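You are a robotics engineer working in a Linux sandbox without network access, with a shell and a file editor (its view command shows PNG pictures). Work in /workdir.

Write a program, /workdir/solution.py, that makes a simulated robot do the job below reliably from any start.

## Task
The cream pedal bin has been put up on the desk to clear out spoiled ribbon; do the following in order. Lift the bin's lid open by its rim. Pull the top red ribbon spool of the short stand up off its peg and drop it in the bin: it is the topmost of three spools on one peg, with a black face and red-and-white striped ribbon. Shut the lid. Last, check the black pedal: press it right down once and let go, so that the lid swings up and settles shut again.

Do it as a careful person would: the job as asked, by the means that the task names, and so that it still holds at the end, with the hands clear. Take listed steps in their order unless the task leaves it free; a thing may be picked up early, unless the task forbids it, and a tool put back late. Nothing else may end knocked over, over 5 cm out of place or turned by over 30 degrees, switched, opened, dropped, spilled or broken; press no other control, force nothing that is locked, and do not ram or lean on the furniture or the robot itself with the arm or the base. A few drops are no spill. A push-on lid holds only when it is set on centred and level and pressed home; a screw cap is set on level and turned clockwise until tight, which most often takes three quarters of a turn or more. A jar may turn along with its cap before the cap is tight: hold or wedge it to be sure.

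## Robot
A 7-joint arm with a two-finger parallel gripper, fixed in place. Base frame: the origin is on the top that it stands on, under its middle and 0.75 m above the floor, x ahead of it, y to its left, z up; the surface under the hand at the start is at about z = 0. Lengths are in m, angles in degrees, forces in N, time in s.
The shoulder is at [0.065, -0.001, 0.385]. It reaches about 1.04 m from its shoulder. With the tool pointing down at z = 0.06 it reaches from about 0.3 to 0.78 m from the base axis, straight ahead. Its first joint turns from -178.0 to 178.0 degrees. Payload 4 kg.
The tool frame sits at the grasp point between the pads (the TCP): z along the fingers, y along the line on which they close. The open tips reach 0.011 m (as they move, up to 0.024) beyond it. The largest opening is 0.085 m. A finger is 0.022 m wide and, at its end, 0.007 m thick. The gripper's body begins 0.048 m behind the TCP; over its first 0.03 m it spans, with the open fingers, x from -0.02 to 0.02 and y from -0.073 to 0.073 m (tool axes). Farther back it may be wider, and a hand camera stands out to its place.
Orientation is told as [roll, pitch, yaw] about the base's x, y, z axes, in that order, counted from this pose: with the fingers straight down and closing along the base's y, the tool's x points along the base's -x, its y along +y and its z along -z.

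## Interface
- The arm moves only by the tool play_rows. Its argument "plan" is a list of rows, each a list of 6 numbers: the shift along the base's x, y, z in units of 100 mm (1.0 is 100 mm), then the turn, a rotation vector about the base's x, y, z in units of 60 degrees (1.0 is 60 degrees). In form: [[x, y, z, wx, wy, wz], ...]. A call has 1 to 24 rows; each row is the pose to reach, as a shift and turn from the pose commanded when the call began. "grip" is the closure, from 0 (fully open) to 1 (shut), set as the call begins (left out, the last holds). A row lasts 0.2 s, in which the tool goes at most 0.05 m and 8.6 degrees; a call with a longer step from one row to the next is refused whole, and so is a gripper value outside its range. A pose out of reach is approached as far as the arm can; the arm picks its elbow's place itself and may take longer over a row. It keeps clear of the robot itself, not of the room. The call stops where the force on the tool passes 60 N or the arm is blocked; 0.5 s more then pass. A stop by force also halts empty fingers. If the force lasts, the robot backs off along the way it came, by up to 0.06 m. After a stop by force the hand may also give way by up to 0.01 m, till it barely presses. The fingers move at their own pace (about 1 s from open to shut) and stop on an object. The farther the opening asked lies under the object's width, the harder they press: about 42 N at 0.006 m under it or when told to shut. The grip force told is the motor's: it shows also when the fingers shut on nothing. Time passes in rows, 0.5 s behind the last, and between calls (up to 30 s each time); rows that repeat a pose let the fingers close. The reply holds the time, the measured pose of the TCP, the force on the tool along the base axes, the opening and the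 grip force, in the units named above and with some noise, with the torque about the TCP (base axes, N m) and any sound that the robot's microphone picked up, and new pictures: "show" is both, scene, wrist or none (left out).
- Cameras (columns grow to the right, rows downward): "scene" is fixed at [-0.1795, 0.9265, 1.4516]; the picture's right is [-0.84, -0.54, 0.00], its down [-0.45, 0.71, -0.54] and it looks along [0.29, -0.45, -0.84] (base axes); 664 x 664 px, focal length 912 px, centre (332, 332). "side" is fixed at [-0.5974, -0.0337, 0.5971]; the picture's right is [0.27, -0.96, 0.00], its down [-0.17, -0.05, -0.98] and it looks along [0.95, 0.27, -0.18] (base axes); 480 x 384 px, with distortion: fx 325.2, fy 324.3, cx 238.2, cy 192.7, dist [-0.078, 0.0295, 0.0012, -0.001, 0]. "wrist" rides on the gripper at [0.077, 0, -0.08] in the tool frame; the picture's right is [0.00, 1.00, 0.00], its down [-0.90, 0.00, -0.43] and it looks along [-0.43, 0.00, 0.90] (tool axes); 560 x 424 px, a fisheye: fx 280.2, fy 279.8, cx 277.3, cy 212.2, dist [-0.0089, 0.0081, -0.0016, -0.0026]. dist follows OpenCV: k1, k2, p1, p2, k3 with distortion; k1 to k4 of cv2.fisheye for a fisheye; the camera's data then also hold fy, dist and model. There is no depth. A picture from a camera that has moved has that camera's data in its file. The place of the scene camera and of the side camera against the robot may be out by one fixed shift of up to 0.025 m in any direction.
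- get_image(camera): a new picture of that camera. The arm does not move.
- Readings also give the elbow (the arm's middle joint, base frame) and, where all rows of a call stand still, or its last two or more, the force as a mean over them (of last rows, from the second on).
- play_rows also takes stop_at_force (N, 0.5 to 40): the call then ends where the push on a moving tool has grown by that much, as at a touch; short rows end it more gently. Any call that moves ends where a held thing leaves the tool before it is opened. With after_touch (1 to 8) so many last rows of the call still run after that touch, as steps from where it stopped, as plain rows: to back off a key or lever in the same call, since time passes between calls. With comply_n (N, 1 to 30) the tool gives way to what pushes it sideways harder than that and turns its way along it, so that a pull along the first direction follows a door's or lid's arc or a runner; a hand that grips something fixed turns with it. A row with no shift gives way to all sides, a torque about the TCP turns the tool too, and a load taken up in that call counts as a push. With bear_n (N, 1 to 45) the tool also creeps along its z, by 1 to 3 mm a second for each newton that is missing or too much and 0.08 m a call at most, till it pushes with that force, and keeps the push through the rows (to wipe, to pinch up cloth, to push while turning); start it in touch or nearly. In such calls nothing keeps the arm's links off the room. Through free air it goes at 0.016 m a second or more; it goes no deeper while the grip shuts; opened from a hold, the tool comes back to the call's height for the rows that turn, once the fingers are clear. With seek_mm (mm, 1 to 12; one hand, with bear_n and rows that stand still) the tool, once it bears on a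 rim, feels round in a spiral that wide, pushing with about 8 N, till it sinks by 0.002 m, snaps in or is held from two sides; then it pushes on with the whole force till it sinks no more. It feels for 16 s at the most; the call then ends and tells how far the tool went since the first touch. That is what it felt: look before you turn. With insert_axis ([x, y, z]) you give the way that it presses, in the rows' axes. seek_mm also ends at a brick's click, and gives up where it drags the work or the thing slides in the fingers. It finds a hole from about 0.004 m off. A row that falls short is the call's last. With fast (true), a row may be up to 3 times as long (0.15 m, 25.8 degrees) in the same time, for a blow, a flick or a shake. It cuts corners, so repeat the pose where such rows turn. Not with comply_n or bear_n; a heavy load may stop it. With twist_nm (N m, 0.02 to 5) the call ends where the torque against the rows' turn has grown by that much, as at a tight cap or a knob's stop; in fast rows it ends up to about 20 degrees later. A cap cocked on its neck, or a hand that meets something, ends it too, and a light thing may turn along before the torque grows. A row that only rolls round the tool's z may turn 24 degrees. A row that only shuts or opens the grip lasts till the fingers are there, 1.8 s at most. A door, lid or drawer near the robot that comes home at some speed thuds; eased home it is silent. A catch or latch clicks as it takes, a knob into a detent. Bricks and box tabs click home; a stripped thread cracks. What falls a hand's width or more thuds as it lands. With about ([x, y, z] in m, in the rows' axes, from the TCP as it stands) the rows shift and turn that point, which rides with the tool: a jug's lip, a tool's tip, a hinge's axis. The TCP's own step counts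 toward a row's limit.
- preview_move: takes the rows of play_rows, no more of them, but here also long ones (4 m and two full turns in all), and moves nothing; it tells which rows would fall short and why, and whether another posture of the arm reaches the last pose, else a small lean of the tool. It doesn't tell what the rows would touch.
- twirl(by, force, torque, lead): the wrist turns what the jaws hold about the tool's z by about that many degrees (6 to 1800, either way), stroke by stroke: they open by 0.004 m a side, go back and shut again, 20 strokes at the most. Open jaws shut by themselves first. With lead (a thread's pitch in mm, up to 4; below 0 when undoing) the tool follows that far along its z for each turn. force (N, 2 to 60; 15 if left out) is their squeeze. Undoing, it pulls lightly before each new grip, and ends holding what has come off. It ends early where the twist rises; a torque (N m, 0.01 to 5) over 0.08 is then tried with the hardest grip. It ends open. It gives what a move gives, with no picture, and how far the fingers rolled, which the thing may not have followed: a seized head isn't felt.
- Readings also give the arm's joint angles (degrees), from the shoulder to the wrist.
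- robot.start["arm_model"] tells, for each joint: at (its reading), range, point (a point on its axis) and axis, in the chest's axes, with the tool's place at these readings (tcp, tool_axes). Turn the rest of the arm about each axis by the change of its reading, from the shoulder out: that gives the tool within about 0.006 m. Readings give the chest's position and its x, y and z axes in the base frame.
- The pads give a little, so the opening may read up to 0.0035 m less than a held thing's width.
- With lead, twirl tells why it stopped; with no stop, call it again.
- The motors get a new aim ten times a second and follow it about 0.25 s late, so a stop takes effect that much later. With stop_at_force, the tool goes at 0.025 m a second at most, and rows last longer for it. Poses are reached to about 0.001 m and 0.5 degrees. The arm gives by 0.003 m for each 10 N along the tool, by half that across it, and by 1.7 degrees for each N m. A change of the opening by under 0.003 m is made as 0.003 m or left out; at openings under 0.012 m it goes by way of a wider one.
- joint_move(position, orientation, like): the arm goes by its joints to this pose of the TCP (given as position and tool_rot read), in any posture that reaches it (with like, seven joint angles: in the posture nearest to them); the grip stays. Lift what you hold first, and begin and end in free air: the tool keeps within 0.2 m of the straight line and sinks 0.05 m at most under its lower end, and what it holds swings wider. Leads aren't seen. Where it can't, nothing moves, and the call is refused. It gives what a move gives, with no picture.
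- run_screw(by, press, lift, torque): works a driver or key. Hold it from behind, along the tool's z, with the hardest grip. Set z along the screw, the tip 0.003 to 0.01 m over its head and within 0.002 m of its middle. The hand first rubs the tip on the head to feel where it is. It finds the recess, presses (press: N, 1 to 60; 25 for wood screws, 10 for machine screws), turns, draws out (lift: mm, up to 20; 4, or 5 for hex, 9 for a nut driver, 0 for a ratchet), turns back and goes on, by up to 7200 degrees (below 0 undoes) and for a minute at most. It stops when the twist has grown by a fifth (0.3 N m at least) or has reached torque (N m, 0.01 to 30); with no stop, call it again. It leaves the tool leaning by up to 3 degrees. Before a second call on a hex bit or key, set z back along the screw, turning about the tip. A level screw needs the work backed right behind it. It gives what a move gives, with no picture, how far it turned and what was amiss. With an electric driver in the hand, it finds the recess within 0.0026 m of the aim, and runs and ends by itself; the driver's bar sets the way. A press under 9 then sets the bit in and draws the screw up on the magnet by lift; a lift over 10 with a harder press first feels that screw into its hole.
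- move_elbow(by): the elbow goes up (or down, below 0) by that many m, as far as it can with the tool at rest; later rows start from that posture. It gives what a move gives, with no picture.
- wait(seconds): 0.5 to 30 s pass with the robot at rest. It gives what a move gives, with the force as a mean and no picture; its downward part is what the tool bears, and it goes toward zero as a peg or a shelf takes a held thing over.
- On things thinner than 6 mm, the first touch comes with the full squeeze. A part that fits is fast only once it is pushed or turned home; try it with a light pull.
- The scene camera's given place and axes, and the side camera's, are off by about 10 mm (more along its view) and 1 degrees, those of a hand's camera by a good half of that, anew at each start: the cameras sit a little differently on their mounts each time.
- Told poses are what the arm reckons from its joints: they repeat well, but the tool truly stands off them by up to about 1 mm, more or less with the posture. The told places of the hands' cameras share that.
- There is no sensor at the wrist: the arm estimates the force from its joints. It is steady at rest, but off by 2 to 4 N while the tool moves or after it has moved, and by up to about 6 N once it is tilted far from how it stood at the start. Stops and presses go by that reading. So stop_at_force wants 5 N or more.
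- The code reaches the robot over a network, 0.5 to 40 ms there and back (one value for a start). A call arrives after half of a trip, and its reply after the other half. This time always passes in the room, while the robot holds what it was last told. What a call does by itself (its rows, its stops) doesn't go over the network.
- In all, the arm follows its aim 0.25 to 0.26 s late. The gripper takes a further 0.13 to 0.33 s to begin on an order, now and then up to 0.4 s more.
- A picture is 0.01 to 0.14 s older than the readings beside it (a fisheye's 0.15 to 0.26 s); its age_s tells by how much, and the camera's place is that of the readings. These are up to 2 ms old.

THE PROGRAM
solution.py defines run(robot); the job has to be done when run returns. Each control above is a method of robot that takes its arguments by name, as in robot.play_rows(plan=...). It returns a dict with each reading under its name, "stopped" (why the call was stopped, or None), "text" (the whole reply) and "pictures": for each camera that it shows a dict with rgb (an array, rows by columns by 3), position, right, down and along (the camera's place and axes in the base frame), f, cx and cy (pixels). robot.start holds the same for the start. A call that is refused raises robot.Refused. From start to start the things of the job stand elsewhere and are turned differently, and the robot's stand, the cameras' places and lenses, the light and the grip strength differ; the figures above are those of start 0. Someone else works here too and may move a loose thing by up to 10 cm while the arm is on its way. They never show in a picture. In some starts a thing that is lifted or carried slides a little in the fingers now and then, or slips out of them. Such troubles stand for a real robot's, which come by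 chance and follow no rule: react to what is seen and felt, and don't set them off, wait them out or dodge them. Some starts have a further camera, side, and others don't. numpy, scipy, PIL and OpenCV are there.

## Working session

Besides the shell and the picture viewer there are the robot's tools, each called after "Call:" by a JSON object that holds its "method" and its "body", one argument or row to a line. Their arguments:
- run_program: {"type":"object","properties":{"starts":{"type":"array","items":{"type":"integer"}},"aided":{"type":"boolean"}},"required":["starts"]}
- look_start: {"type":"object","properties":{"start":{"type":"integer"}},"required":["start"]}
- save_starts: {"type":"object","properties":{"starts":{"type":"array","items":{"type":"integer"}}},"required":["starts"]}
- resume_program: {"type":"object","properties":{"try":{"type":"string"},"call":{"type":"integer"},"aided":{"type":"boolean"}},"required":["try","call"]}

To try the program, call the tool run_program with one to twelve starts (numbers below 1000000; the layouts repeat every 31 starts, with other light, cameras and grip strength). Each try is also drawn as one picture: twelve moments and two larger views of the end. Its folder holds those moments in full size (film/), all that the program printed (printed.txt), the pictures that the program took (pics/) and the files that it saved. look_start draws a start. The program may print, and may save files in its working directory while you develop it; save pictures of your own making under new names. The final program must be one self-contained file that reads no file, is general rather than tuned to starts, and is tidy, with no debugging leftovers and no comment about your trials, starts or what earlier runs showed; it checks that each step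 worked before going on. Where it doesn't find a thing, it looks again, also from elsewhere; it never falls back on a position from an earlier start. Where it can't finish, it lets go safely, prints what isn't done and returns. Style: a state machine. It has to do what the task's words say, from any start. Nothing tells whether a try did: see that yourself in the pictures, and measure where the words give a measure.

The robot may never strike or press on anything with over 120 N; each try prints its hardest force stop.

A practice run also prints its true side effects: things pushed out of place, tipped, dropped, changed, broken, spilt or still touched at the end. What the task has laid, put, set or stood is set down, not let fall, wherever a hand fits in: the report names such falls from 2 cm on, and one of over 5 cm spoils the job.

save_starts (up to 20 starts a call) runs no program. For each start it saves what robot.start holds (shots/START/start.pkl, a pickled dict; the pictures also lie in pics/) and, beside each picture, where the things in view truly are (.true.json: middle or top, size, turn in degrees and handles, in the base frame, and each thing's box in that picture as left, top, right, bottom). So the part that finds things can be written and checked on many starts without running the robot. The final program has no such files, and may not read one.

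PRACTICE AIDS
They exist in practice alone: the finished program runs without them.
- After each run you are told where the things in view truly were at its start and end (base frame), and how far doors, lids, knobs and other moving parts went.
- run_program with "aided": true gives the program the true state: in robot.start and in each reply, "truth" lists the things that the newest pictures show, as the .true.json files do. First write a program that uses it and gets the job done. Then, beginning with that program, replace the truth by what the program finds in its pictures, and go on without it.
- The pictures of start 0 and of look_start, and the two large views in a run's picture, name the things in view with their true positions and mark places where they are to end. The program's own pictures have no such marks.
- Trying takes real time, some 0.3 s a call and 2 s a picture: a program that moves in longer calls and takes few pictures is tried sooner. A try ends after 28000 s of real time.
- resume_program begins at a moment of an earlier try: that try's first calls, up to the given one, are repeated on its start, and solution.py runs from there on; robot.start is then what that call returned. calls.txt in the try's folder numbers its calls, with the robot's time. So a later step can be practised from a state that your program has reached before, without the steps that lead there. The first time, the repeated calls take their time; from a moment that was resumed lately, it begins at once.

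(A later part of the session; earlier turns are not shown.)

```bash
cd /workdir; cat > dev_list.py <<'E'
import json,pickle,numpy as np,sys,os
for s in sorted(int(x) for x in os.listdir('shots')):
    T={}
    for c in ['scene','wrist','side']:
        try:
            for t in json.load(open(f'shots/{s}/pics/000_{c}.true.json'))['things']: T.setdefault(t['name'],t)
        except FileNotFoundError: pass
    d=pickle.load(open(f'shots/{s}/start.pkl','rb'))
    print('==',s,'tcp',d['position'],d['tool_rot'],'q',d['joint angles'],list(d['pictures']))
    print('  scene',d['pictures']['scene']['position'],d['pictures']['scene']['along'],d['pictures']['scene']['f'], 'side',d['pictures'].get('side',{}).get('position'))
    for n in ['pedal bin','pedal bin lid','pedal','ribbon spool','phone holder boom','phone cradle','red gift box']:
        t=T.get(n)
        if t: print('   ',n,{k:v for k,v in t.items() if k not in('name','box','moves','tilt')})
    print('    other',[n for n in T])
E
python3 dev_list.py | grep -v other
```

```text
== 0 tcp [0.3713, 0.0254, 0.4887] [0.2, -0.2, -0.2] q [76.9, 30.9, 117.1, 93.3, -28.0, 100.7, -141.9] ['scene', 'wrist', 'side']
  scene [-0.1795  0.9265  1.4516] [ 0.291  -0.4536 -0.8424] 912.2 side [-0.5974 -0.0337  0.5971]
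    pedal bin {'centre': [0.203, 0.582, 0.173], 'size': [0.25, 0.25, 0.345], 'yaw': -46.0, 'foot_top_z': [0.0, 0.345]}
    pedal bin lid {'centre': [0.202, 0.581, 0.363], 'handles': [[0.104, 0.487, 0.351]], 'axis': [-0.69, 0.72, 0.0], 'pivot': [0.293, 0.669, 0.349], 'now': -0.0, 'shut_open': [0.0, 94.0]}
    pedal {'centre': [0.095, 0.478, 0.039], 'handles': [[0.093, 0.476, 0.044]], 'axis': [0.69, -0.72, 0.0], 'pivot': [0.271, 0.648, 0.036], 'now': -0.0, 'shut_open': [0.0, 6.0]}
    ribbon spool {'centre': [0.57, -0.07, 0.071], 'size': [0.068, 0.068, 0.025], 'yaw': -135.0, 'foot_top_z': [0.059, 0.084]}
    phone holder boom {'centre': [0.48, -0.352, 0.399], 'handles': [[0.603, -0.207, 0.399]], 'axis': [0.0, 0.0, 1.0], 'pivot': [0.346, -0.509, 0.399], 'now': 0.0, 'shut_open': [0.0, 75.0]}
    phone cradle {'centre': [0.663, -0.084, 0.395], 'axis': [0.13, -0.99, 0.0], 'pivot': [0.668, -0.131, 0.399], 'now': 17.0, 'shut_open': [-90.0, 90.0]}
    red gift box {'centre': [0.481, 0.103, 0.131], 'size': [0.27, 0.19, 0.086], 'yaw': -140.0, 'foot_top_z': [0.088, 0.174]}
== 1 tcp [0.3691, 0.0361, 0.4891] [0.1, 0.3, -0.1] q [119.9, -37.3, 63.5, 92.9, 33.6, 103.3, 126.6] ['scene', 'wrist', 'side']
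  scene [0.6499 0.9095 1.2461] [-0.3453 -0.4902 -0.8003] 657.9 side [1.0974 0.975  0.7733]
    pedal bin {'centre': [0.256, 0.648, 0.173], 'size': [0.25, 0.25, 0.345], 'yaw': -131.0, 'foot_top_z': [0.0, 0.345]}
    pedal bin lid {'centre': [0.255, 0.648, 0.363], 'handles': [[0.153, 0.738, 0.351]], 'axis': [0.66, 0.75, 0.0], 'pivot': [0.35, 0.566, 0.349], 'now': -0.0, 'shut_open': [0.0, 94.0]}
    pedal {'centre': [0.143, 0.746, 0.039], 'handles': [[0.141, 0.748, 0.044]], 'axis': [-0.66, -0.75, 0.0], 'pivot': [0.328, 0.585, 0.036], 'now': -0.0, 'shut_open': [0.0, 6.0]}
    ribbon spool {'centre': [0.606, -0.034, 0.071], 'size': [0.068, 0.068, 0.025], 'yaw': -135.0, 'foot_top_z': [0.059, 0.084]}
    phone holder boom {'centre': [0.515, -0.317, 0.399], 'handles': [[0.638, -0.172, 0.399]], 'axis': [0.0, 0.0, 1.0], 'pivot': [0.382, -0.474, 0.399], 'now': 0.0, 'shut_open': [0.0, 75.0]}
    phone cradle {'centre': [0.698, -0.048, 0.395], 'axis': [0.13, -0.99, 0.0], 'pivot': [0.703, -0.096, 0.399], 'now': 17.0, 'shut_open': [-90.0, 90.0]}
    red gift box {'centre': [0.516, 0.138, 0.131], 'size': [0.27, 0.19, 0.086], 'yaw': -140.0, 'foot_top_z': [0.088, 0.174]}
== 2 tcp [0.372, 0.0092, 0.4892] [0.0, 0.0, 0.1] q [-112.2, -30.9, -68.3, 90.2, -29.1, 100.8, -138.8] ['scene', 'wrist', 'side']
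  scene [0.8182 0.9979 0.9242] [-0.5316 -0.6725 -0.5149] 559.5 side [1.784  1.0428 1.0488]
    pedal bin {'centre': [0.192, 0.575, 0.173], 'size': [0.25, 0.25, 0.345], 'yaw': 134.0, 'foot_top_z': [0.0, 0.345]}
    pedal bin lid {'centre': [0.192, 0.576, 0.363], 'handles': [[0.29, 0.67, 0.351]], 'axis': [0.69, -0.72, 0.0], 'pivot': [0.102, 0.488, 0.349], 'now': -0.0, 'shut_open': [0.0, 94.0]}
    pedal {'centre': [0.3, 0.679, 0.039], 'handles': [[0.302, 0.681, 0.044]], 'axis': [-0.69, 0.72, 0.0], 'pivot': [0.123, 0.509, 0.036], 'now': -0.0, 'shut_open': [0.0, 6.0]}
    ribbon spool {'centre': [0.606, -0.034, 0.071], 'size': [0.068, 0.068, 0.025], 'yaw': -135.0, 'foot_top_z': [0.059, 0.084]}
    phone holder boom {'centre': [0.515, -0.317, 0.399], 'handles': [[0.638, -0.172, 0.399]], 'axis': [0.0, 0.0, 1.0], 'pivot': [0.382, -0.474, 0.399], 'now': 0.0, 'shut_open': [0.0, 75.0]}
    phone cradle {'centre': [0.698, -0.048, 0.395], 'axis': [0.13, -0.99, 0.0], 'pivot': [0.703, -0.096, 0.399], 'now': 17.0, 'shut_open': [-90.0, 90.0]}
    red gift box {'centre': [0.516, 0.138, 0.131], 'size': [0.27, 0.19, 0.086], 'yaw': -140.0, 'foot_top_z': [0.088, 0.174]}
== 3 tcp [0.3723, 0.0063, 0.4892] [-0.1, -0.1, 0.0] q [-112.6, -30.7, -68.5, 90.1, -28.9, 100.6, -138.6] ['scene', 'wrist', 'side']
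  scene [-0.0793  0.7037  1.1779] [ 0.3717 -0.362  -0.8549] 795.3 side [-1.7595 -0.1188  0.9683]
    pedal bin {'centre': [0.244, 0.59, 0.173], 'size': [0.25, 0.25, 0.345], 'yaw': -45.0, 'foot_top_z': [0.0, 0.345]}
    pedal bin lid {'centre': [0.243, 0.59, 0.363], 'handles': [[0.148, 0.493, 0.351]], 'axis': [-0.71, 0.7, 0.0], 'pivot': [0.332, 0.679, 0.349], 'now': -0.0, 'shut_open': [0.0, 94.0]}
    pedal {'centre': [0.138, 0.484, 0.039], 'handles': [[0.136, 0.482, 0.044]], 'axis': [0.71, -0.7, 0.0], 'pivot': [0.311, 0.658, 0.036], 'now': -0.0, 'shut_open': [0.0, 6.0]}
    ribbon spool {'centre': [0.606, -0.034, 0.071], 'size': [0.068, 0.068, 0.025], 'yaw': -135.0, 'foot_top_z': [0.059, 0.084]}
    phone holder boom {'centre': [0.515, -0.317, 0.399], 'handles': [[0.638, -0.172, 0.399]], 'axis': [0.0, 0.0, 1.0], 'pivot': [0.382, -0.474, 0.399], 'now': 0.0, 'shut_open': [0.0, 75.0]}
    phone cradle {'centre': [0.698, -0.048, 0.395], 'axis': [0.13, -0.99, 0.0], 'pivot': [0.703, -0.096, 0.399], 'now': 17.0, 'shut_open': [-90.0, 90.0]}
    red gift box {'centre': [0.516, 0.138, 0.131], 'size': [0.27, 0.19, 0.086], 'yaw': -140.0, 'foot_top_z': [0.088, 0.174]}
== 4 tcp [0.3708, -0.0314, 0.4889] [0.2, 0.0, 0.0] q [65.4, 32.0, 117.7, 93.2, -28.7, 101.5, -129.9] ['scene', 'wrist', 'side']
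  scene [0.2337 0.2183 1.3752] [ 0.164  -0.1866 -0.9687] 586.1 side [-1.3054  1.1584  1.3233]
    pedal bin {'centre': [0.477, 0.311, 0.173], 'size': [0.25, 0.25, 0.345], 'yaw': -74.0, 'foot_top_z': [0.0, 0.345]}
    pedal bin lid {'centre': [0.476, 0.311, 0.363], 'handles': [[0.345, 0.274, 0.351]], 'axis': [-0.27, 0.96, 0.0], 'pivot': [0.597, 0.345, 0.349], 'now': -0.0, 'shut_open': [0.0, 94.0]}
    pedal {'centre': [0.333, 0.27, 0.039], 'handles': [[0.33, 0.269, 0.044]], 'axis': [0.27, -0.96, 0.0], 'pivot': [0.568, 0.337, 0.036], 'now': -0.0, 'shut_open': [0.0, 6.0]}
    ribbon spool {'centre': [0.354, -0.403, 0.071], 'size': [0.068, 0.068, 0.025], 'yaw': -180.0, 'foot_top_z': [0.059, 0.084]}
    red gift box {'centre': [0.413, -0.217, 0.131], 'size': [0.27, 0.19, 0.086], 'yaw': 175.0, 'foot_top_z': [0.088, 0.174]}
== 5 tcp [0.363, -0.0791, 0.4892] [0.0, 0.0, 0.0] q [-12.9, -0.2, 2.0, 91.4, 0.0, 88.8, -165.2] ['scene', 'wrist', 'side']
  scene [1.4715 0.1673 1.1192] [-0.8476 -0.0896 -0.5231] 859.8 side [ 1.181  -0.4402  0.716 ]
    pedal bin {'centre': [0.483, 0.303, 0.173], 'size': [0.25, 0.25, 0.345], 'yaw': 2.0, 'foot_top_z': [0.0, 0.345]}
    pedal bin lid {'centre': [0.483, 0.302, 0.363], 'handles': [[0.489, 0.166, 0.351]], 'axis': [-1.0, -0.04, 0.0], 'pivot': [0.478, 0.428, 0.349], 'now': -0.0, 'shut_open': [0.0, 94.0]}
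    pedal {'centre': [0.49, 0.153, 0.039], 'handles': [[0.49, 0.15, 0.044]], 'axis': [1.0, 0.04, 0.0], 'pivot': [0.479, 0.398, 0.036], 'now': -0.0, 'shut_open': [0.0, 6.0]}
    ribbon spool {'centre': [0.354, -0.403, 0.071], 'size': [0.068, 0.068, 0.025], 'yaw': -180.0, 'foot_top_z': [0.059, 0.084]}
    phone cradle {'centre': [0.41, -0.478, 0.395], 'axis': [-0.61, -0.79, 0.0], 'pivot': [0.379, -0.515, 0.399], 'now': 17.0, 'shut_open': [-90.0, 90.0]}
    red gift box {'centre': [0.413, -0.217, 0.131], 'size': [0.27, 0.19, 0.086], 'yaw': 175.0, 'foot_top_z': [0.088, 0.174]}
== 6 tcp [0.3708, 0.0217, 0.4893] [0.0, 0.0, 0.0] q [76.3, 31.0, 117.1, 93.1, -27.8, 100.8, -141.0] ['scene', 'wrist', 'side']
  scene [0.704  0.8116 1.2984] [-0.4078 -0.4359 -0.8023] 646.3 side [1.1167 0.8993 0.8618]
    pedal bin {'centre': [0.248, 0.614, 0.173], 'size': [0.25, 0.25, 0.345], 'yaw': -148.0, 'foot_top_z': [0.0, 0.345]}
    pedal bin lid {'centre': [0.248, 0.615, 0.363], 'handles': [[0.176, 0.731, 0.351]], 'axis': [0.85, 0.53, 0.0], 'pivot': [0.314, 0.508, 0.349], 'now': -0.0, 'shut_open': [0.0, 94.0]}
    pedal {'centre': [0.169, 0.742, 0.039], 'handles': [[0.168, 0.745, 0.044]], 'axis': [-0.85, -0.53, 0.0], 'pivot': [0.298, 0.534, 0.036], 'now': -0.0, 'shut_open': [0.0, 6.0]}
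    ribbon spool {'centre': [0.606, -0.034, 0.071], 'size': [0.068, 0.068, 0.025], 'yaw': -135.0, 'foot_top_z': [0.059, 0.084]}
    phone holder boom {'centre': [0.515, -0.317, 0.399], 'handles': [[0.638, -0.172, 0.399]], 'axis': [0.0, 0.0, 1.0], 'pivot': [0.382, -0.474, 0.399], 'now': 0.0, 'shut_open': [0.0, 75.0]}
    phone cradle {'centre': [0.698, -0.048, 0.395], 'axis': [0.13, -0.99, 0.0], 'pivot': [0.703, -0.096, 0.399], 'now': 17.0, 'shut_open': [-90.0, 90.0]}
    red gift box {'centre': [0.516, 0.138, 0.131], 'size': [0.27, 0.19, 0.086], 'yaw': -140.0, 'foot_top_z': [0.088, 0.174]}
== 7 tcp [0.3704, 0.0332, 0.4891] [0.0, -0.1, 0.1] q [-107.3, -30.2, -68.8, 90.2, -28.5, 100.2, -144.1] ['scene', 'wrist', 'side']
  scene [-0.1645  0.7703  1.2157] [ 0.4482 -0.3245 -0.8329] 709.6 side [0.6853 0.2934 1.44  ]
    pedal bin {'centre': [0.217, 0.595, 0.173], 'size': [0.25, 0.25, 0.345], 'yaw': -130.0, 'foot_top_z': [0.0, 0.345]}
    pedal bin lid {'centre': [0.216, 0.595, 0.363], 'handles': [[0.113, 0.683, 0.351]], 'axis': [0.65, 0.76, 0.0], 'pivot': [0.312, 0.514, 0.349], 'now': -0.0, 'shut_open': [0.0, 94.0]}
    pedal {'centre': [0.103, 0.692, 0.039], 'handles': [[0.1, 0.694, 0.044]], 'axis': [-0.65, -0.76, 0.0], 'pivot': [0.29, 0.533, 0.036], 'now': -0.0, 'shut_open': [0.0, 6.0]}
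    ribbon spool {'centre': [0.606, -0.034, 0.071], 'size': [0.068, 0.068, 0.025], 'yaw': -135.0, 'foot_top_z': [0.059, 0.084]}
    phone holder boom {'centre': [0.515, -0.317, 0.399], 'handles': [[0.638, -0.172, 0.399]], 'axis': [0.0, 0.0, 1.0], 'pivot': [0.382, -0.474, 0.399], 'now': 0.0, 'shut_open': [0.0, 75.0]}
    phone cradle {'centre': [0.698, -0.048, 0.395], 'axis': [0.13, -0.99, 0.0], 'pivot': [0.703, -0.096, 0.399], 'now': 17.0, 'shut_open': [-90.0, 90.0]}
    red gift box {'centre': [0.516, 0.138, 0.131], 'size': [0.27, 0.19, 0.086], 'yaw': -140.0, 'foot_top_z': [0.088, 0.174]}
== 8 tcp [0.3709, 0.0297, 0.4896] [0.0, -0.1, 0.1] q [-107.7, -30.0, -68.9, 90.2, -28.4, 100.1, -143.7] ['scene', 'wrist', 'side']
  scene [-0.0836  0.8753  1.2017] [ 0.3473 -0.4469 -0.8244] 673.1 side [1.0462 1.4037 0.9171]
    pedal bin {'centre': [0.228, 0.607, 0.173], 'size': [0.25, 0.25, 0.345], 'yaw': -140.0, 'foot_top_z': [0.0, 0.345]}
    pedal bin lid {'centre': [0.227, 0.607, 0.363], 'handles': [[0.139, 0.711, 0.351]], 'axis': [0.76, 0.65, 0.0], 'pivot': [0.309, 0.511, 0.349], 'now': -0.0, 'shut_open': [0.0, 94.0]}
    pedal {'centre': [0.131, 0.721, 0.039], 'handles': [[0.129, 0.723, 0.044]], 'axis': [-0.76, -0.65, 0.0], 'pivot': [0.289, 0.534, 0.036], 'now': -0.0, 'shut_open': [0.0, 6.0]}
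    ribbon spool {'centre': [0.606, -0.034, 0.071], 'size': [0.068, 0.068, 0.025], 'yaw': -135.0, 'foot_top_z': [0.059, 0.084]}
    phone holder boom {'centre': [0.515, -0.317, 0.399], 'handles': [[0.638, -0.172, 0.399]], 'axis': [0.0, 0.0, 1.0], 'pivot': [0.382, -0.474, 0.399], 'now': 0.0, 'shut_open': [0.0, 75.0]}
    phone cradle {'centre': [0.698, -0.048, 0.395], 'axis': [0.13, -0.99, 0.0], 'pivot': [0.703, -0.096, 0.399], 'now': 17.0, 'shut_open': [-90.0, 90.0]}
    red gift box {'centre': [0.516, 0.138, 0.131], 'size': [0.27, 0.19, 0.086], 'yaw': -140.0, 'foot_top_z': [0.088, 0.174]}
== 9 tcp [0.371, -0.0305, 0.4894] [0.0, 0.0, 0.0] q [65.5, 32.1, 117.7, 93.0, -28.8, 101.7, -130.0] ['scene', 'wrist', 'side']
  scene [0.2471 0.5672 1.203 ] [ 0.1718 -0.4679 -0.8669] 725.2 side [-1.6825  1.8554  0.8641]
    pedal bin {'centre': [0.511, 0.313, 0.173], 'size': [0.25, 0.25, 0.345], 'yaw': -86.0, 'foot_top_z': [0.0, 0.345]}
    pedal bin lid {'centre': [0.51, 0.313, 0.363], 'handles': [[0.374, 0.302, 0.351]], 'axis': [-0.08, 1.0, 0.0], 'pivot': [0.636, 0.323, 0.349], 'now': -0.0, 'shut_open': [0.0, 94.0]}
    pedal {'centre': [0.361, 0.301, 0.039], 'handles': [[0.358, 0.301, 0.044]], 'axis': [0.08, -1.0, 0.0], 'pivot': [0.606, 0.32, 0.036], 'now': -0.0, 'shut_open': [0.0, 6.0]}
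    ribbon spool {'centre': [0.354, -0.403, 0.071], 'size': [0.068, 0.068, 0.025], 'yaw': -180.0, 'foot_top_z': [0.059, 0.084]}
    red gift box {'centre': [0.413, -0.217, 0.131], 'size': [0.27, 0.19, 0.086], 'yaw': 175.0, 'foot_top_z': [0.088, 0.174]}
== 10 tcp [0.3685, 0.0399, 0.4891] [0.0, 0.0, 0.1] q [120.3, -37.0, 63.5, 93.1, 33.5, 103.0, 126.2] ['scene', 'wrist', 'side']
  scene [-0.1471  0.6421  1.2503] [ 0.4187 -0.2279 -0.8791] 688.7 side [-2.3098 -0.1187  1.4424]
    pedal bin {'centre': [0.225, 0.649, 0.173], 'size': [0.25, 0.25, 0.345], 'yaw': -55.0, 'foot_top_z': [0.0, 0.345]}
    pedal bin lid {'centre': [0.224, 0.649, 0.363], 'handles': [[0.113, 0.57, 0.351]], 'axis': [-0.58, 0.82, 0.0], 'pivot': [0.327, 0.722, 0.349], 'now': -0.0, 'shut_open': [0.0, 94.0]}
    pedal {'centre': [0.103, 0.562, 0.039], 'handles': [[0.1, 0.56, 0.044]], 'axis': [0.58, -0.82, 0.0], 'pivot': [0.302, 0.704, 0.036], 'now': -0.0, 'shut_open': [0.0, 6.0]}
    ribbon spool {'centre': [0.535, -0.034, 0.071], 'size': [0.068, 0.068, 0.025], 'yaw': -135.0, 'foot_top_z': [0.059, 0.084]}
    phone holder boom {'centre': [0.444, -0.317, 0.399], 'handles': [[0.568, -0.172, 0.399]], 'axis': [0.0, 0.0, 1.0], 'pivot': [0.311, -0.474, 0.399], 'now': 0.0, 'shut_open': [0.0, 75.0]}
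    phone cradle {'centre': [0.627, -0.048, 0.395], 'axis': [0.13, -0.99, 0.0], 'pivot': [0.632, -0.096, 0.399], 'now': 17.0, 'shut_open': [-90.0, 90.0]}
    red gift box {'centre': [0.446, 0.138, 0.131], 'size': [0.27, 0.19, 0.086], 'yaw': -140.0, 'foot_top_z': [0.088, 0.174]}
== 11 tcp [0.3728, -0.0014, 0.4896] [-0.1, -0.1, 0.1] q [-113.6, -30.1, -69.1, 90.0, -28.4, 100.2, -137.9] ['scene', 'wrist', 'side']
  scene [-0.0192  0.8216  1.1781] [ 0.2116 -0.4776 -0.8527] 690.9 side [0.9832 0.9618 0.698 ]
    pedal bin {'centre': [0.203, 0.564, 0.173], 'size': [0.25, 0.25, 0.345], 'yaw': 125.0, 'foot_top_z': [0.0, 0.345]}
    pedal bin lid {'centre': [0.204, 0.564, 0.363], 'handles': [[0.315, 0.643, 0.351]], 'axis': [0.58, -0.82, 0.0], 'pivot': [0.101, 0.492, 0.349], 'now': -0.0, 'shut_open': [0.0, 94.0]}
    pedal {'centre': [0.326, 0.65, 0.039], 'handles': [[0.328, 0.652, 0.044]], 'axis': [-0.58, 0.82, 0.0], 'pivot': [0.125, 0.509, 0.036], 'now': -0.0, 'shut_open': [0.0, 6.0]}
    ribbon spool {'centre': [0.606, -0.034, 0.071], 'size': [0.068, 0.068, 0.025], 'yaw': -135.0, 'foot_top_z': [0.059, 0.084]}
    phone holder boom {'centre': [0.515, -0.317, 0.399], 'handles': [[0.638, -0.172, 0.399]], 'axis': [0.0, 0.0, 1.0], 'pivot': [0.382, -0.474, 0.399], 'now': 0.0, 'shut_open': [0.0, 75.0]}
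    phone cradle {'centre': [0.698, -0.048, 0.395], 'axis': [0.13, -0.99, 0.0], 'pivot': [0.703, -0.096, 0.399], 'now': 17.0, 'shut_open': [-90.0, 90.0]}
    red gift box {'centre': [0.516, 0.138, 0.131], 'size': [0.27, 0.19, 0.086], 'yaw': -140.0, 'foot_top_z': [0.088, 0.174]}
== 12 tcp [0.3719, 0.0163, 0.4892] [0.0, -0.1, 0.0] q [-109.7, -29.1, -69.7, 90.2, -27.7, 99.5, -142.3] ['scene', 'wrist', 'side']
  scene [0.062  0.872  1.1725] [ 0.0738 -0.5748 -0.8149] 602.9 side [1.1    1.2166 0.8891]
    pedal bin {'centre': [0.157, 0.516, 0.173], 'size': [0.25, 0.25, 0.345], 'yaw': 146.0, 'foot_top_z': [0.0, 0.345]}
    pedal bin lid {'centre': [0.158, 0.517, 0.363], 'handles': [[0.233, 0.63, 0.351]], 'axis': [0.83, -0.56, 0.0], 'pivot': [0.087, 0.412, 0.349], 'now': -0.0, 'shut_open': [0.0, 94.0]}
    pedal {'centre': [0.24, 0.641, 0.039], 'handles': [[0.242, 0.643, 0.044]], 'axis': [-0.83, 0.56, 0.0], 'pivot': [0.104, 0.437, 0.036], 'now': -0.0, 'shut_open': [0.0, 6.0]}
    ribbon spool {'centre': [0.57, -0.07, 0.071], 'size': [0.068, 0.068, 0.025], 'yaw': -135.0, 'foot_top_z': [0.059, 0.084]}
    phone holder boom {'centre': [0.48, -0.352, 0.399], 'handles': [[0.603, -0.207, 0.399]], 'axis': [0.0, 0.0, 1.0], 'pivot': [0.346, -0.509, 0.399], 'now': 0.0, 'shut_open': [0.0, 75.0]}
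    phone cradle {'centre': [0.663, -0.084, 0.395], 'axis': [0.13, -0.99, 0.0], 'pivot': [0.668, -0.131, 0.399], 'now': 17.0, 'shut_open': [-90.0, 90.0]}
    red gift box {'centre': [0.481, 0.103, 0.131], 'size': [0.27, 0.19, 0.086], 'yaw': -140.0, 'foot_top_z': [0.088, 0.174]}
== 13 tcp [0.3724, -0.0056, 0.4892] [0.0, 0.0, 0.1] q [-114.2, -29.7, -69.4, 90.1, -28.1, 99.9, -137.6] ['scene', 'wrist', 'side']
  scene [0.6486 1.0501 0.9765] [-0.3318 -0.7313 -0.5959] 546.4 side [0.5556 0.2537 1.4214]
    pedal bin {'centre': [0.228, 0.568, 0.173], 'size': [0.25, 0.25, 0.345], 'yaw': 135.0, 'foot_top_z': [0.0, 0.345]}
    pedal bin lid {'centre': [0.229, 0.569, 0.363], 'handles': [[0.326, 0.664, 0.351]], 'axis': [0.7, -0.71, 0.0], 'pivot': [0.14, 0.48, 0.349], 'now': -0.0, 'shut_open': [0.0, 94.0]}
    pedal {'centre': [0.335, 0.674, 0.039], 'handles': [[0.337, 0.676, 0.044]], 'axis': [-0.7, 0.71, 0.0], 'pivot': [0.161, 0.501, 0.036], 'now': -0.0, 'shut_open': [0.0, 6.0]}
    ribbon spool {'centre': [0.606, -0.034, 0.071], 'size': [0.068, 0.068, 0.025], 'yaw': -135.0, 'foot_top_z': [0.059, 0.084]}
    phone holder boom {'centre': [0.515, -0.317, 0.399], 'handles': [[0.638, -0.172, 0.399]], 'axis': [0.0, 0.0, 1.0], 'pivot': [0.382, -0.474, 0.399], 'now': 0.0, 'shut_open': [0.0, 75.0]}
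    phone cradle {'centre': [0.698, -0.048, 0.395], 'axis': [0.13, -0.99, 0.0], 'pivot': [0.703, -0.096, 0.399], 'now': 17.0, 'shut_open': [-90.0, 90.0]}
    red gift box {'centre': [0.516, 0.138, 0.131], 'size': [0.27, 0.19, 0.086], 'yaw': -140.0, 'foot_top_z': [0.088, 0.174]}
== 14 tcp [0.3713, 0.022, 0.4894] [0.0, -0.1, 0.0] q [-108.9, -29.5, -69.4, 90.1, -28.0, 99.8, -142.9] ['scene', 'wrist', 'side']
  scene [0.0477 0.9722 1.2076] [ 0.2097 -0.5261 -0.8242] 644.8 side [0.9939 1.0829 0.8109]
    pedal bin {'centre': [0.269, 0.65, 0.173], 'size': [0.25, 0.25, 0.345], 'yaw': -143.0, 'foot_top_z': [0.0, 0.345]}
    pedal bin lid {'centre': [0.269, 0.651, 0.363], 'handles': [[0.186, 0.759, 0.351]], 'axis': [0.8, 0.61, 0.0], 'pivot': [0.345, 0.55, 0.349], 'now': -0.0, 'shut_open': [0.0, 94.0]}
    pedal {'centre': [0.179, 0.769, 0.039], 'handles': [[0.177, 0.772, 0.044]], 'axis': [-0.8, -0.61, 0.0], 'pivot': [0.327, 0.574, 0.036], 'now': -0.0, 'shut_open': [0.0, 6.0]}
    ribbon spool {'centre': [0.606, -0.034, 0.071], 'size': [0.068, 0.068, 0.025], 'yaw': -135.0, 'foot_top_z': [0.059, 0.084]}
    phone holder boom {'centre': [0.515, -0.317, 0.399], 'handles': [[0.638, -0.172, 0.399]], 'axis': [0.0, 0.0, 1.0], 'pivot': [0.382, -0.474, 0.399], 'now': 0.0, 'shut_open': [0.0, 75.0]}
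    phone cradle {'centre': [0.698, -0.048, 0.395], 'axis': [0.13, -0.99, 0.0], 'pivot': [0.703, -0.096, 0.399], 'now': 17.0, 'shut_open': [-90.0, 90.0]}
    red gift box {'centre': [0.516, 0.138, 0.131], 'size': [0.27, 0.19, 0.086], 'yaw': -140.0, 'foot_top_z': [0.088, 0.174]}
== 15 tcp [0.366, -0.066, 0.4888] [0.0, 0.2, 0.0] q [-14.5, 0.0, -2.1, 91.3, 0.0, 88.8, -167.6] ['scene', 'wrist', 'side']
  scene [0.4767 0.7248 1.4973] [-0.0721 -0.4992 -0.8635] 912.2 side [-0.6665  0.5606  0.8573]
    pedal bin {'centre': [0.541, 0.249, 0.173], 'size': [0.25, 0.25, 0.345], 'yaw': -102.0, 'foot_top_z': [0.0, 0.345]}
    pedal bin lid {'centre': [0.54, 0.249, 0.363], 'handles': [[0.407, 0.276, 0.351]], 'axis': [0.2, 0.98, 0.0], 'pivot': [0.663, 0.224, 0.349], 'now': -0.0, 'shut_open': [0.0, 94.0]}
    pedal {'centre': [0.394, 0.279, 0.039], 'handles': [[0.391, 0.28, 0.044]], 'axis': [-0.2, -0.98, 0.0], 'pivot': [0.634, 0.23, 0.036], 'now': -0.0, 'shut_open': [0.0, 6.0]}
    ribbon spool {'centre': [0.404, -0.453, 0.071], 'size': [0.068, 0.068, 0.025], 'yaw': -180.0, 'foot_top_z': [0.059, 0.084]}
    red gift box {'centre': [0.463, -0.267, 0.131], 'size': [0.27, 0.19, 0.086], 'yaw': 175.0, 'foot_top_z': [0.088, 0.174]}
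== 16 tcp [0.3719, 0.0111, 0.4889] [0.1, -0.1, 0.0] q [-112.0, -31.0, -68.2, 90.2, -29.2, 100.9, -139.0] ['scene', 'wrist', 'side']
  scene [-0.1445  0.7897  1.234 ] [ 0.4787 -0.3058 -0.823 ] 740.9 side [1.0967 1.3991 1.0141]
    pedal bin {'centre': [0.31, 0.668, 0.173], 'size': [0.25, 0.25, 0.345], 'yaw': -146.0, 'foot_top_z': [0.0, 0.345]}
    pedal bin lid {'centre': [0.31, 0.669, 0.363], 'handles': [[0.233, 0.782, 0.351]], 'axis': [0.83, 0.56, 0.0], 'pivot': [0.381, 0.565, 0.349], 'now': -0.0, 'shut_open': [0.0, 94.0]}
    pedal {'centre': [0.226, 0.792, 0.039], 'handles': [[0.224, 0.795, 0.044]], 'axis': [-0.83, -0.56, 0.0], 'pivot': [0.364, 0.59, 0.036], 'now': -0.0, 'shut_open': [0.0, 6.0]}
    ribbon spool {'centre': [0.606, -0.034, 0.071], 'size': [0.068, 0.068, 0.025], 'yaw': -135.0, 'foot_top_z': [0.059, 0.084]}
    phone holder boom {'centre': [0.515, -0.317, 0.399], 'handles': [[0.638, -0.172, 0.399]], 'axis': [0.0, 0.0, 1.0], 'pivot': [0.382, -0.474, 0.399], 'now': 0.0, 'shut_open': [0.0, 75.0]}
    phone cradle {'centre': [0.698, -0.048, 0.395], 'axis': [0.13, -0.99, 0.0], 'pivot': [0.703, -0.096, 0.399], 'now': 17.0, 'shut_open': [-90.0, 90.0]}
    red gift box {'centre': [0.516, 0.138, 0.131], 'size': [0.27, 0.19, 0.086], 'yaw': -140.0, 'foot_top_z': [0.088, 0.174]}
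== 17 tcp [0.3722, 0.0093, 0.4894] [0.0, -0.1, 0.1] q [-112.2, -30.9, -68.3, 90.1, -29.1, 100.8, -138.8] ['scene', 'wrist', 'side']
  scene [0.9064 0.6543 1.1813] [-0.6669 -0.3022 -0.6812] 549.8 side [1.2223 1.1614 0.9639]
    pedal bin {'centre': [0.201, 0.638, 0.173], 'size': [0.25, 0.25, 0.345], 'yaw': 53.0, 'foot_top_z': [0.0, 0.345]}
    pedal bin lid {'centre': [0.202, 0.637, 0.363], 'handles': [[0.31, 0.556, 0.351]], 'axis': [-0.6, -0.8, 0.0], 'pivot': [0.101, 0.713, 0.349], 'now': -0.0, 'shut_open': [0.0, 94.0]}
    pedal {'centre': [0.321, 0.548, 0.039], 'handles': [[0.323, 0.546, 0.044]], 'axis': [0.6, 0.8, 0.0], 'pivot': [0.125, 0.695, 0.036], 'now': -0.0, 'shut_open': [0.0, 6.0]}
    ribbon spool {'centre': [0.535, -0.034, 0.071], 'size': [0.068, 0.068, 0.025], 'yaw': -135.0, 'foot_top_z': [0.059, 0.084]}
    phone holder boom {'centre': [0.444, -0.317, 0.399], 'handles': [[0.568, -0.172, 0.399]], 'axis': [0.0, 0.0, 1.0], 'pivot': [0.311, -0.474, 0.399], 'now': 0.0, 'shut_open': [0.0, 75.0]}
    phone cradle {'centre': [0.627, -0.048, 0.395], 'axis': [0.13, -0.99, 0.0], 'pivot': [0.632, -0.096, 0.399], 'now': 17.0, 'shut_open': [-90.0, 90.0]}
    red gift box {'centre': [0.446, 0.138, 0.131], 'size': [0.27, 0.19, 0.086], 'yaw': -140.0, 'foot_top_z': [0.088, 0.174]}
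== 18 tcp [0.37, 0.0336, 0.4891] [0.0, 0.0, 0.1] q [-107.2, -30.3, -68.8, 90.2, -28.5, 100.3, -144.1] ['scene', 'wrist', 'side']
  scene [0.5824 0.8247 1.3001] [-0.3109 -0.4687 -0.8268] 668.6 side [-1.3737 -0.1535  0.784 ]
    pedal bin {'centre': [0.211, 0.584, 0.173], 'size': [0.25, 0.25, 0.345], 'yaw': -133.0, 'foot_top_z': [0.0, 0.345]}
    pedal bin lid {'centre': [0.21, 0.585, 0.363], 'handles': [[0.111, 0.678, 0.351]], 'axis': [0.68, 0.73, 0.0], 'pivot': [0.302, 0.499, 0.349], 'now': -0.0, 'shut_open': [0.0, 94.0]}
    pedal {'centre': [0.101, 0.686, 0.039], 'handles': [[0.099, 0.688, 0.044]], 'axis': [-0.68, -0.73, 0.0], 'pivot': [0.28, 0.519, 0.036], 'now': -0.0, 'shut_open': [0.0, 6.0]}
    ribbon spool {'centre': [0.606, -0.034, 0.071], 'size': [0.068, 0.068, 0.025], 'yaw': -135.0, 'foot_top_z': [0.059, 0.084]}
    phone holder boom {'centre': [0.515, -0.317, 0.399], 'handles': [[0.638, -0.172, 0.399]], 'axis': [0.0, 0.0, 1.0], 'pivot': [0.382, -0.474, 0.399], 'now': 0.0, 'shut_open': [0.0, 75.0]}
    phone cradle {'centre': [0.698, -0.048, 0.395], 'axis': [0.13, -0.99, 0.0], 'pivot': [0.703, -0.096, 0.399], 'now': 17.0, 'shut_open': [-90.0, 90.0]}
    red gift box {'centre': [0.516, 0.138, 0.131], 'size': [0.27, 0.19, 0.086], 'yaw': -140.0, 'foot_top_z': [0.088, 0.174]}
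== 19 tcp [0.3711, 0.0133, 0.4892] [0.0, 0.1, 0.1] q [117.6, -39.3, 61.9, 93.0, 35.3, 105.0, 128.1] ['scene', 'wrist', 'side']
  scene [-0.1875  0.6801  1.1277] [ 0.5056 -0.3104 -0.805 ] 743.0 side [-1.6819 -0.1447  1.2188]
    pedal bin {'centre': [0.234, 0.583, 0.173], 'size': [0.25, 0.25, 0.345], 'yaw': -51.0, 'foot_top_z': [0.0, 0.345]}
    pedal bin lid {'centre': [0.233, 0.583, 0.363], 'handles': [[0.127, 0.498, 0.351]], 'axis': [-0.62, 0.78, 0.0], 'pivot': [0.332, 0.661, 0.349], 'now': -0.0, 'shut_open': [0.0, 94.0]}
    pedal {'centre': [0.117, 0.49, 0.039], 'handles': [[0.114, 0.488, 0.044]], 'axis': [0.62, -0.78, 0.0], 'pivot': [0.308, 0.643, 0.036], 'now': -0.0, 'shut_open': [0.0, 6.0]}
    ribbon spool {'centre': [0.606, -0.034, 0.071], 'size': [0.068, 0.068, 0.025], 'yaw': -135.0, 'foot_top_z': [0.059, 0.084]}
    phone holder boom {'centre': [0.515, -0.317, 0.399], 'handles': [[0.638, -0.172, 0.399]], 'axis': [0.0, 0.0, 1.0], 'pivot': [0.382, -0.474, 0.399], 'now': 0.0, 'shut_open': [0.0, 75.0]}
    phone cradle {'centre': [0.698, -0.048, 0.395], 'axis': [0.13, -0.99, 0.0], 'pivot': [0.703, -0.096, 0.399], 'now': 17.0, 'shut_open': [-90.0, 90.0]}
    red gift box {'centre': [0.516, 0.138, 0.131], 'size': [0.27, 0.19, 0.086], 'yaw': -140.0, 'foot_top_z': [0.088, 0.174]}
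```

```bash
cd /workdir; mkdir -p dev; cat > dev_sheet.py <<'E'
import pickle,numpy as np,cv2,sys
cam=sys.argv[1]; ss=[int(x) for x in sys.argv[4:]]; cols=int(sys.argv[3])
ims=[]
for s in ss:
    d=pickle.load(open(f'shots/{s}/start.pkl','rb'))
    im=d['pictures'][cam]['rgb'][:,:,::-1].copy()
    cv2.putText(im,str(s),(5,25),0,0.9,(0,255,0),2)
    ims.append(im)
while len(ims)%cols: ims.append(ims[0]*0)
cv2.imwrite(sys.argv[2],np.vstack([np.hstack(ims[i:i+cols]) for i in range(0,len(ims),cols)]))
E
python3 dev_sheet.py scene dev/sc_a.png 3 0 1 2 3 4 5;python3 dev_sheet.py scene dev/sc_b.png 3 6 7 8 9 10 11; python3 dev_sheet.py wrist dev/wr_a.png 3 0 1 2 3 4 5 6 7 8
```

```text
(no output)
```

View /workdir/dev/sc_a.png

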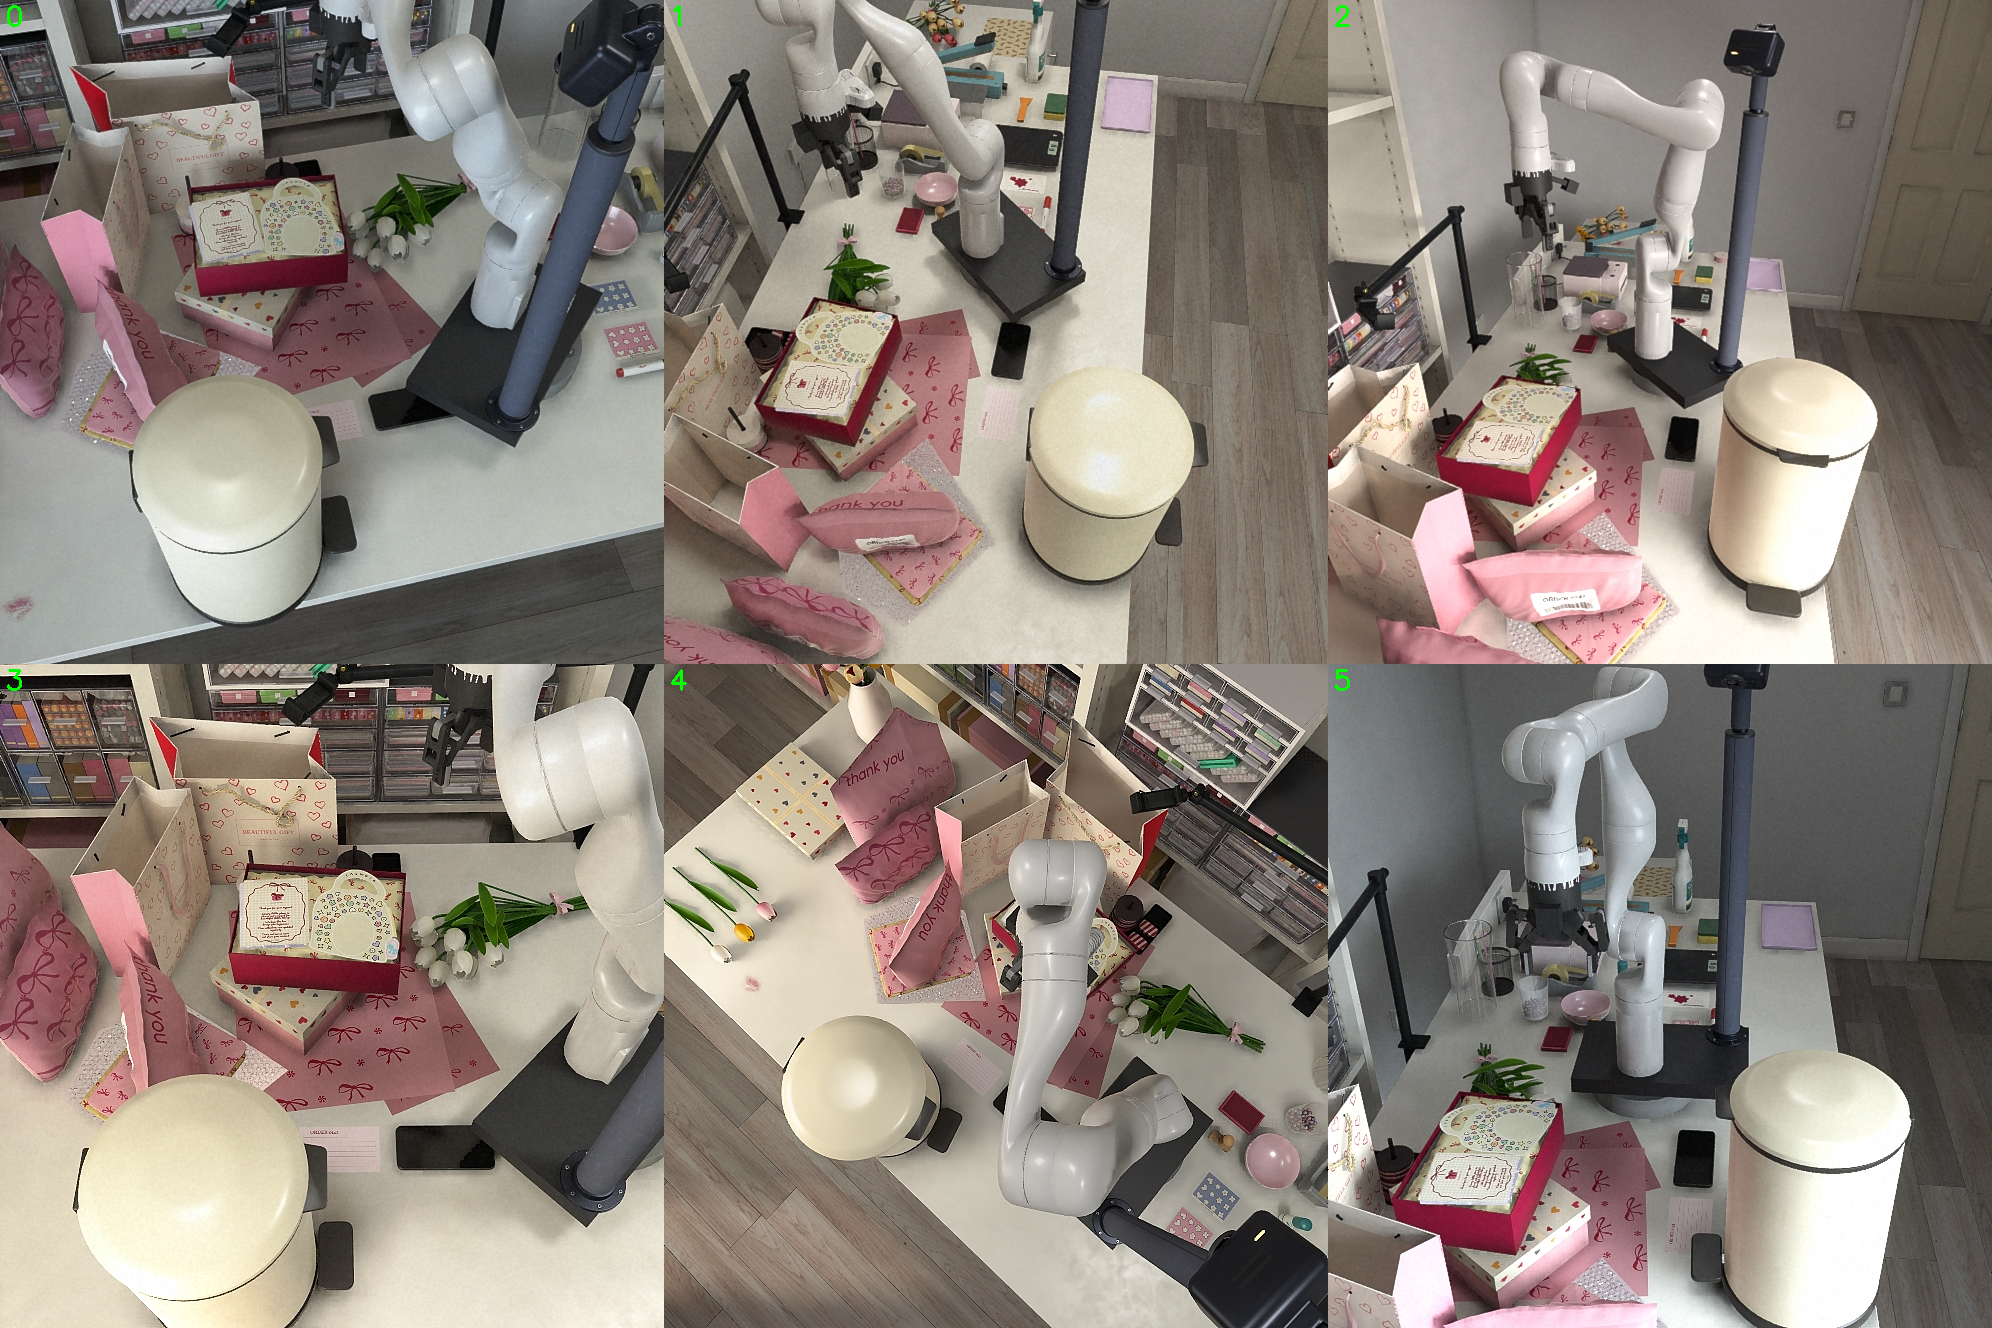

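View /workdir/dev/wr_a.png

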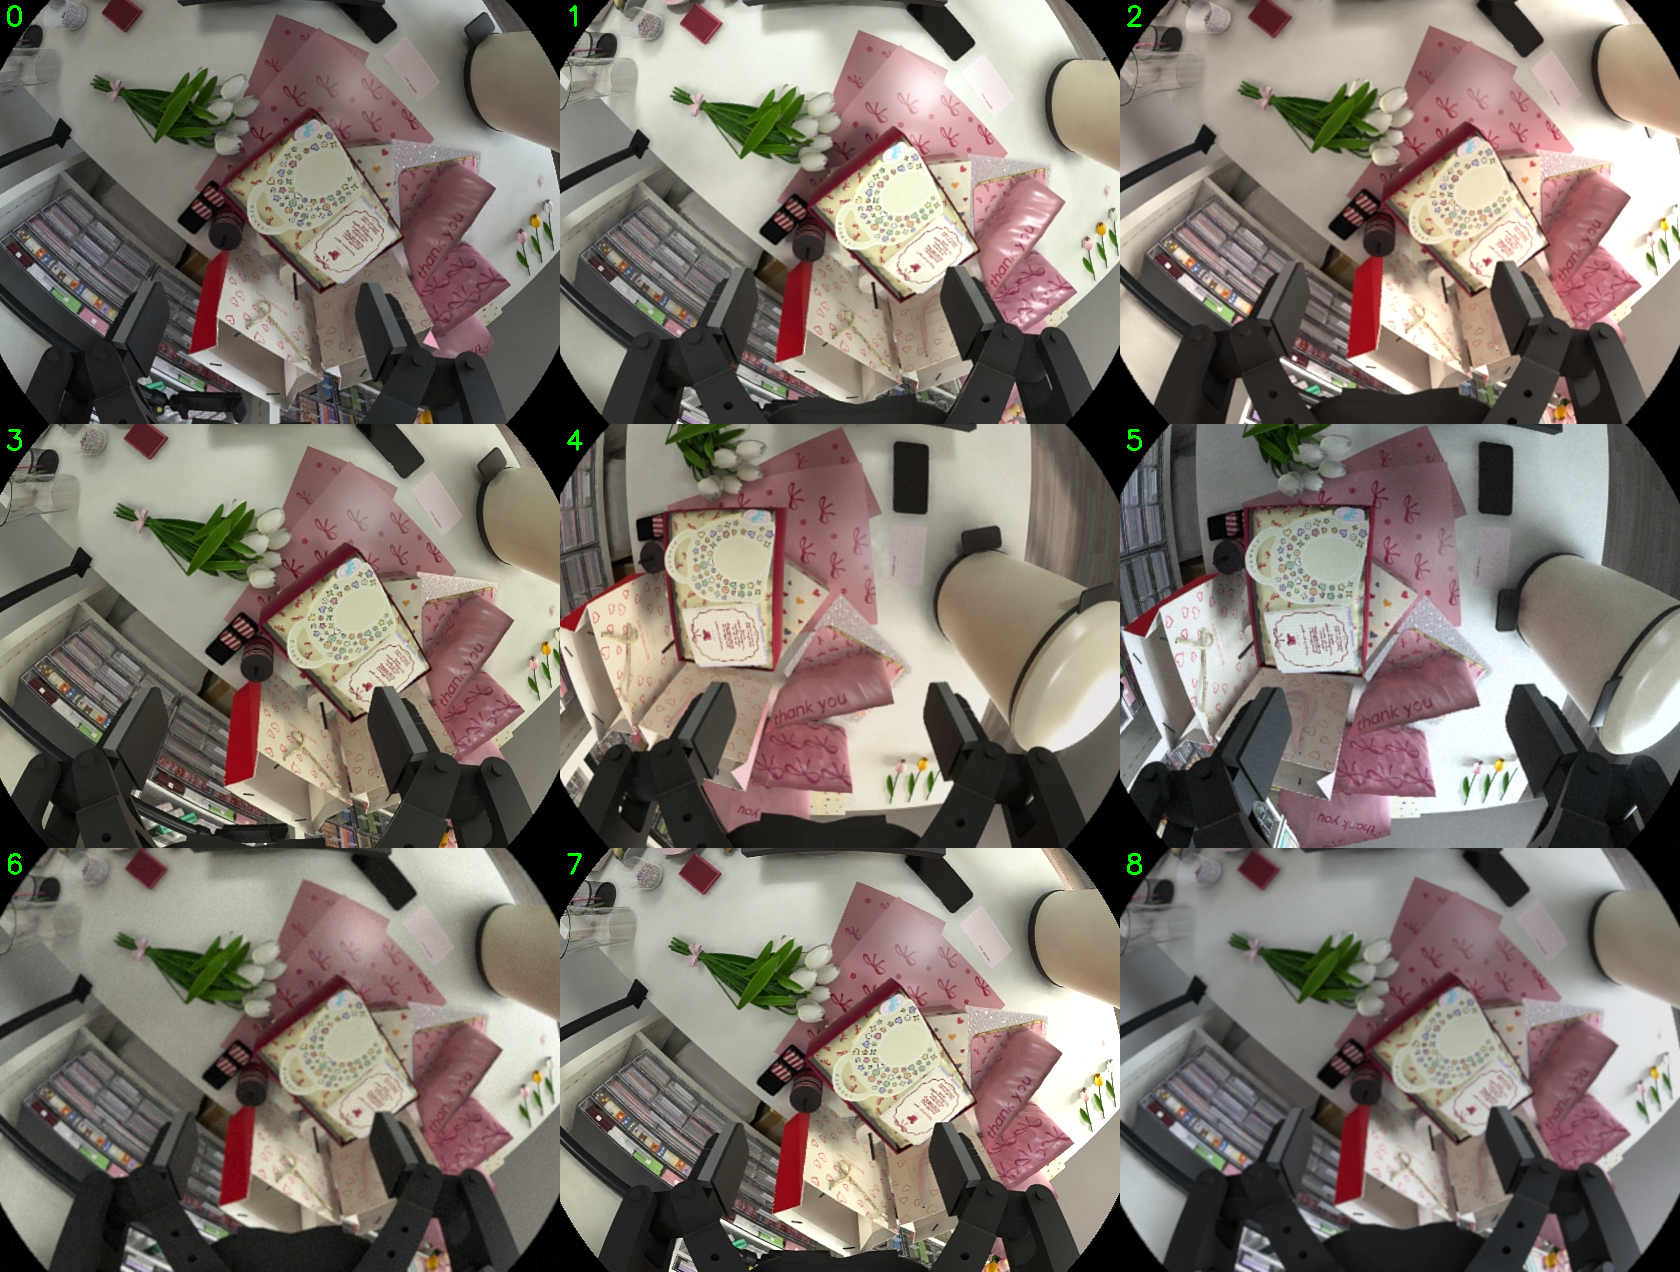

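Call:
{"method": "save_starts", "body": {
  "starts": [20,21,22,23,24,25,26,27,28,29,30,31,32,33,35,36]
}}

```text
shots/20: start.pkl, pics/000_scene.true.json, pics/000_wrist.true.json, pics/000_side.true.json
shots/21: start.pkl, pics/000_scene.true.json, pics/000_wrist.true.json, pics/000_side.true.json
shots/22: start.pkl, pics/000_scene.true.json, pics/000_wrist.true.json, pics/000_side.true.json
shots/23: start.pkl, pics/000_scene.true.json, pics/000_wrist.true.json, pics/000_side.true.json
shots/24: start.pkl, pics/000_scene.true.json, pics/000_wrist.true.json, pics/000_side.true.json
shots/25: start.pkl, pics/000_scene.true.json, pics/000_wrist.true.json, pics/000_side.true.json
shots/26: start.pkl, pics/000_scene.true.json, pics/000_wrist.true.json, pics/000_side.true.json
shots/27: start.pkl, pics/000_scene.true.json, pics/000_wrist.true.json, pics/000_side.true.json
shots/28: start.pkl, pics/000_scene.true.json, pics/000_wrist.true.json, pics/000_side.true.json
shots/29: start.pkl, pics/000_scene.true.json, pics/000_wrist.true.json, pics/000_side.true.json
shots/30: start.pkl, pics/000_scene.true.json, pics/000_wrist.true.json, pics/000_side.true.json
shots/31: start.pkl, pics/000_scene.true.json, pics/000_wrist.true.json, pics/000_side.true.json
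shots/32: start.pkl, pics/000_scene.true.json, pics/000_wrist.true.json, pics/000_side.true.json
shots/33: start.pkl, pics/000_scene.true.json, pics/000_wrist.true.json, pics/000_side.true.json
shots/35: start.pkl, pics/000_scene.true.json, pics/000_wrist.true.json, pics/000_side.true.json
shots/36: start.pkl, pics/000_scene.true.json, pics/000_wrist.true.json, pics/000_side.true.json
```

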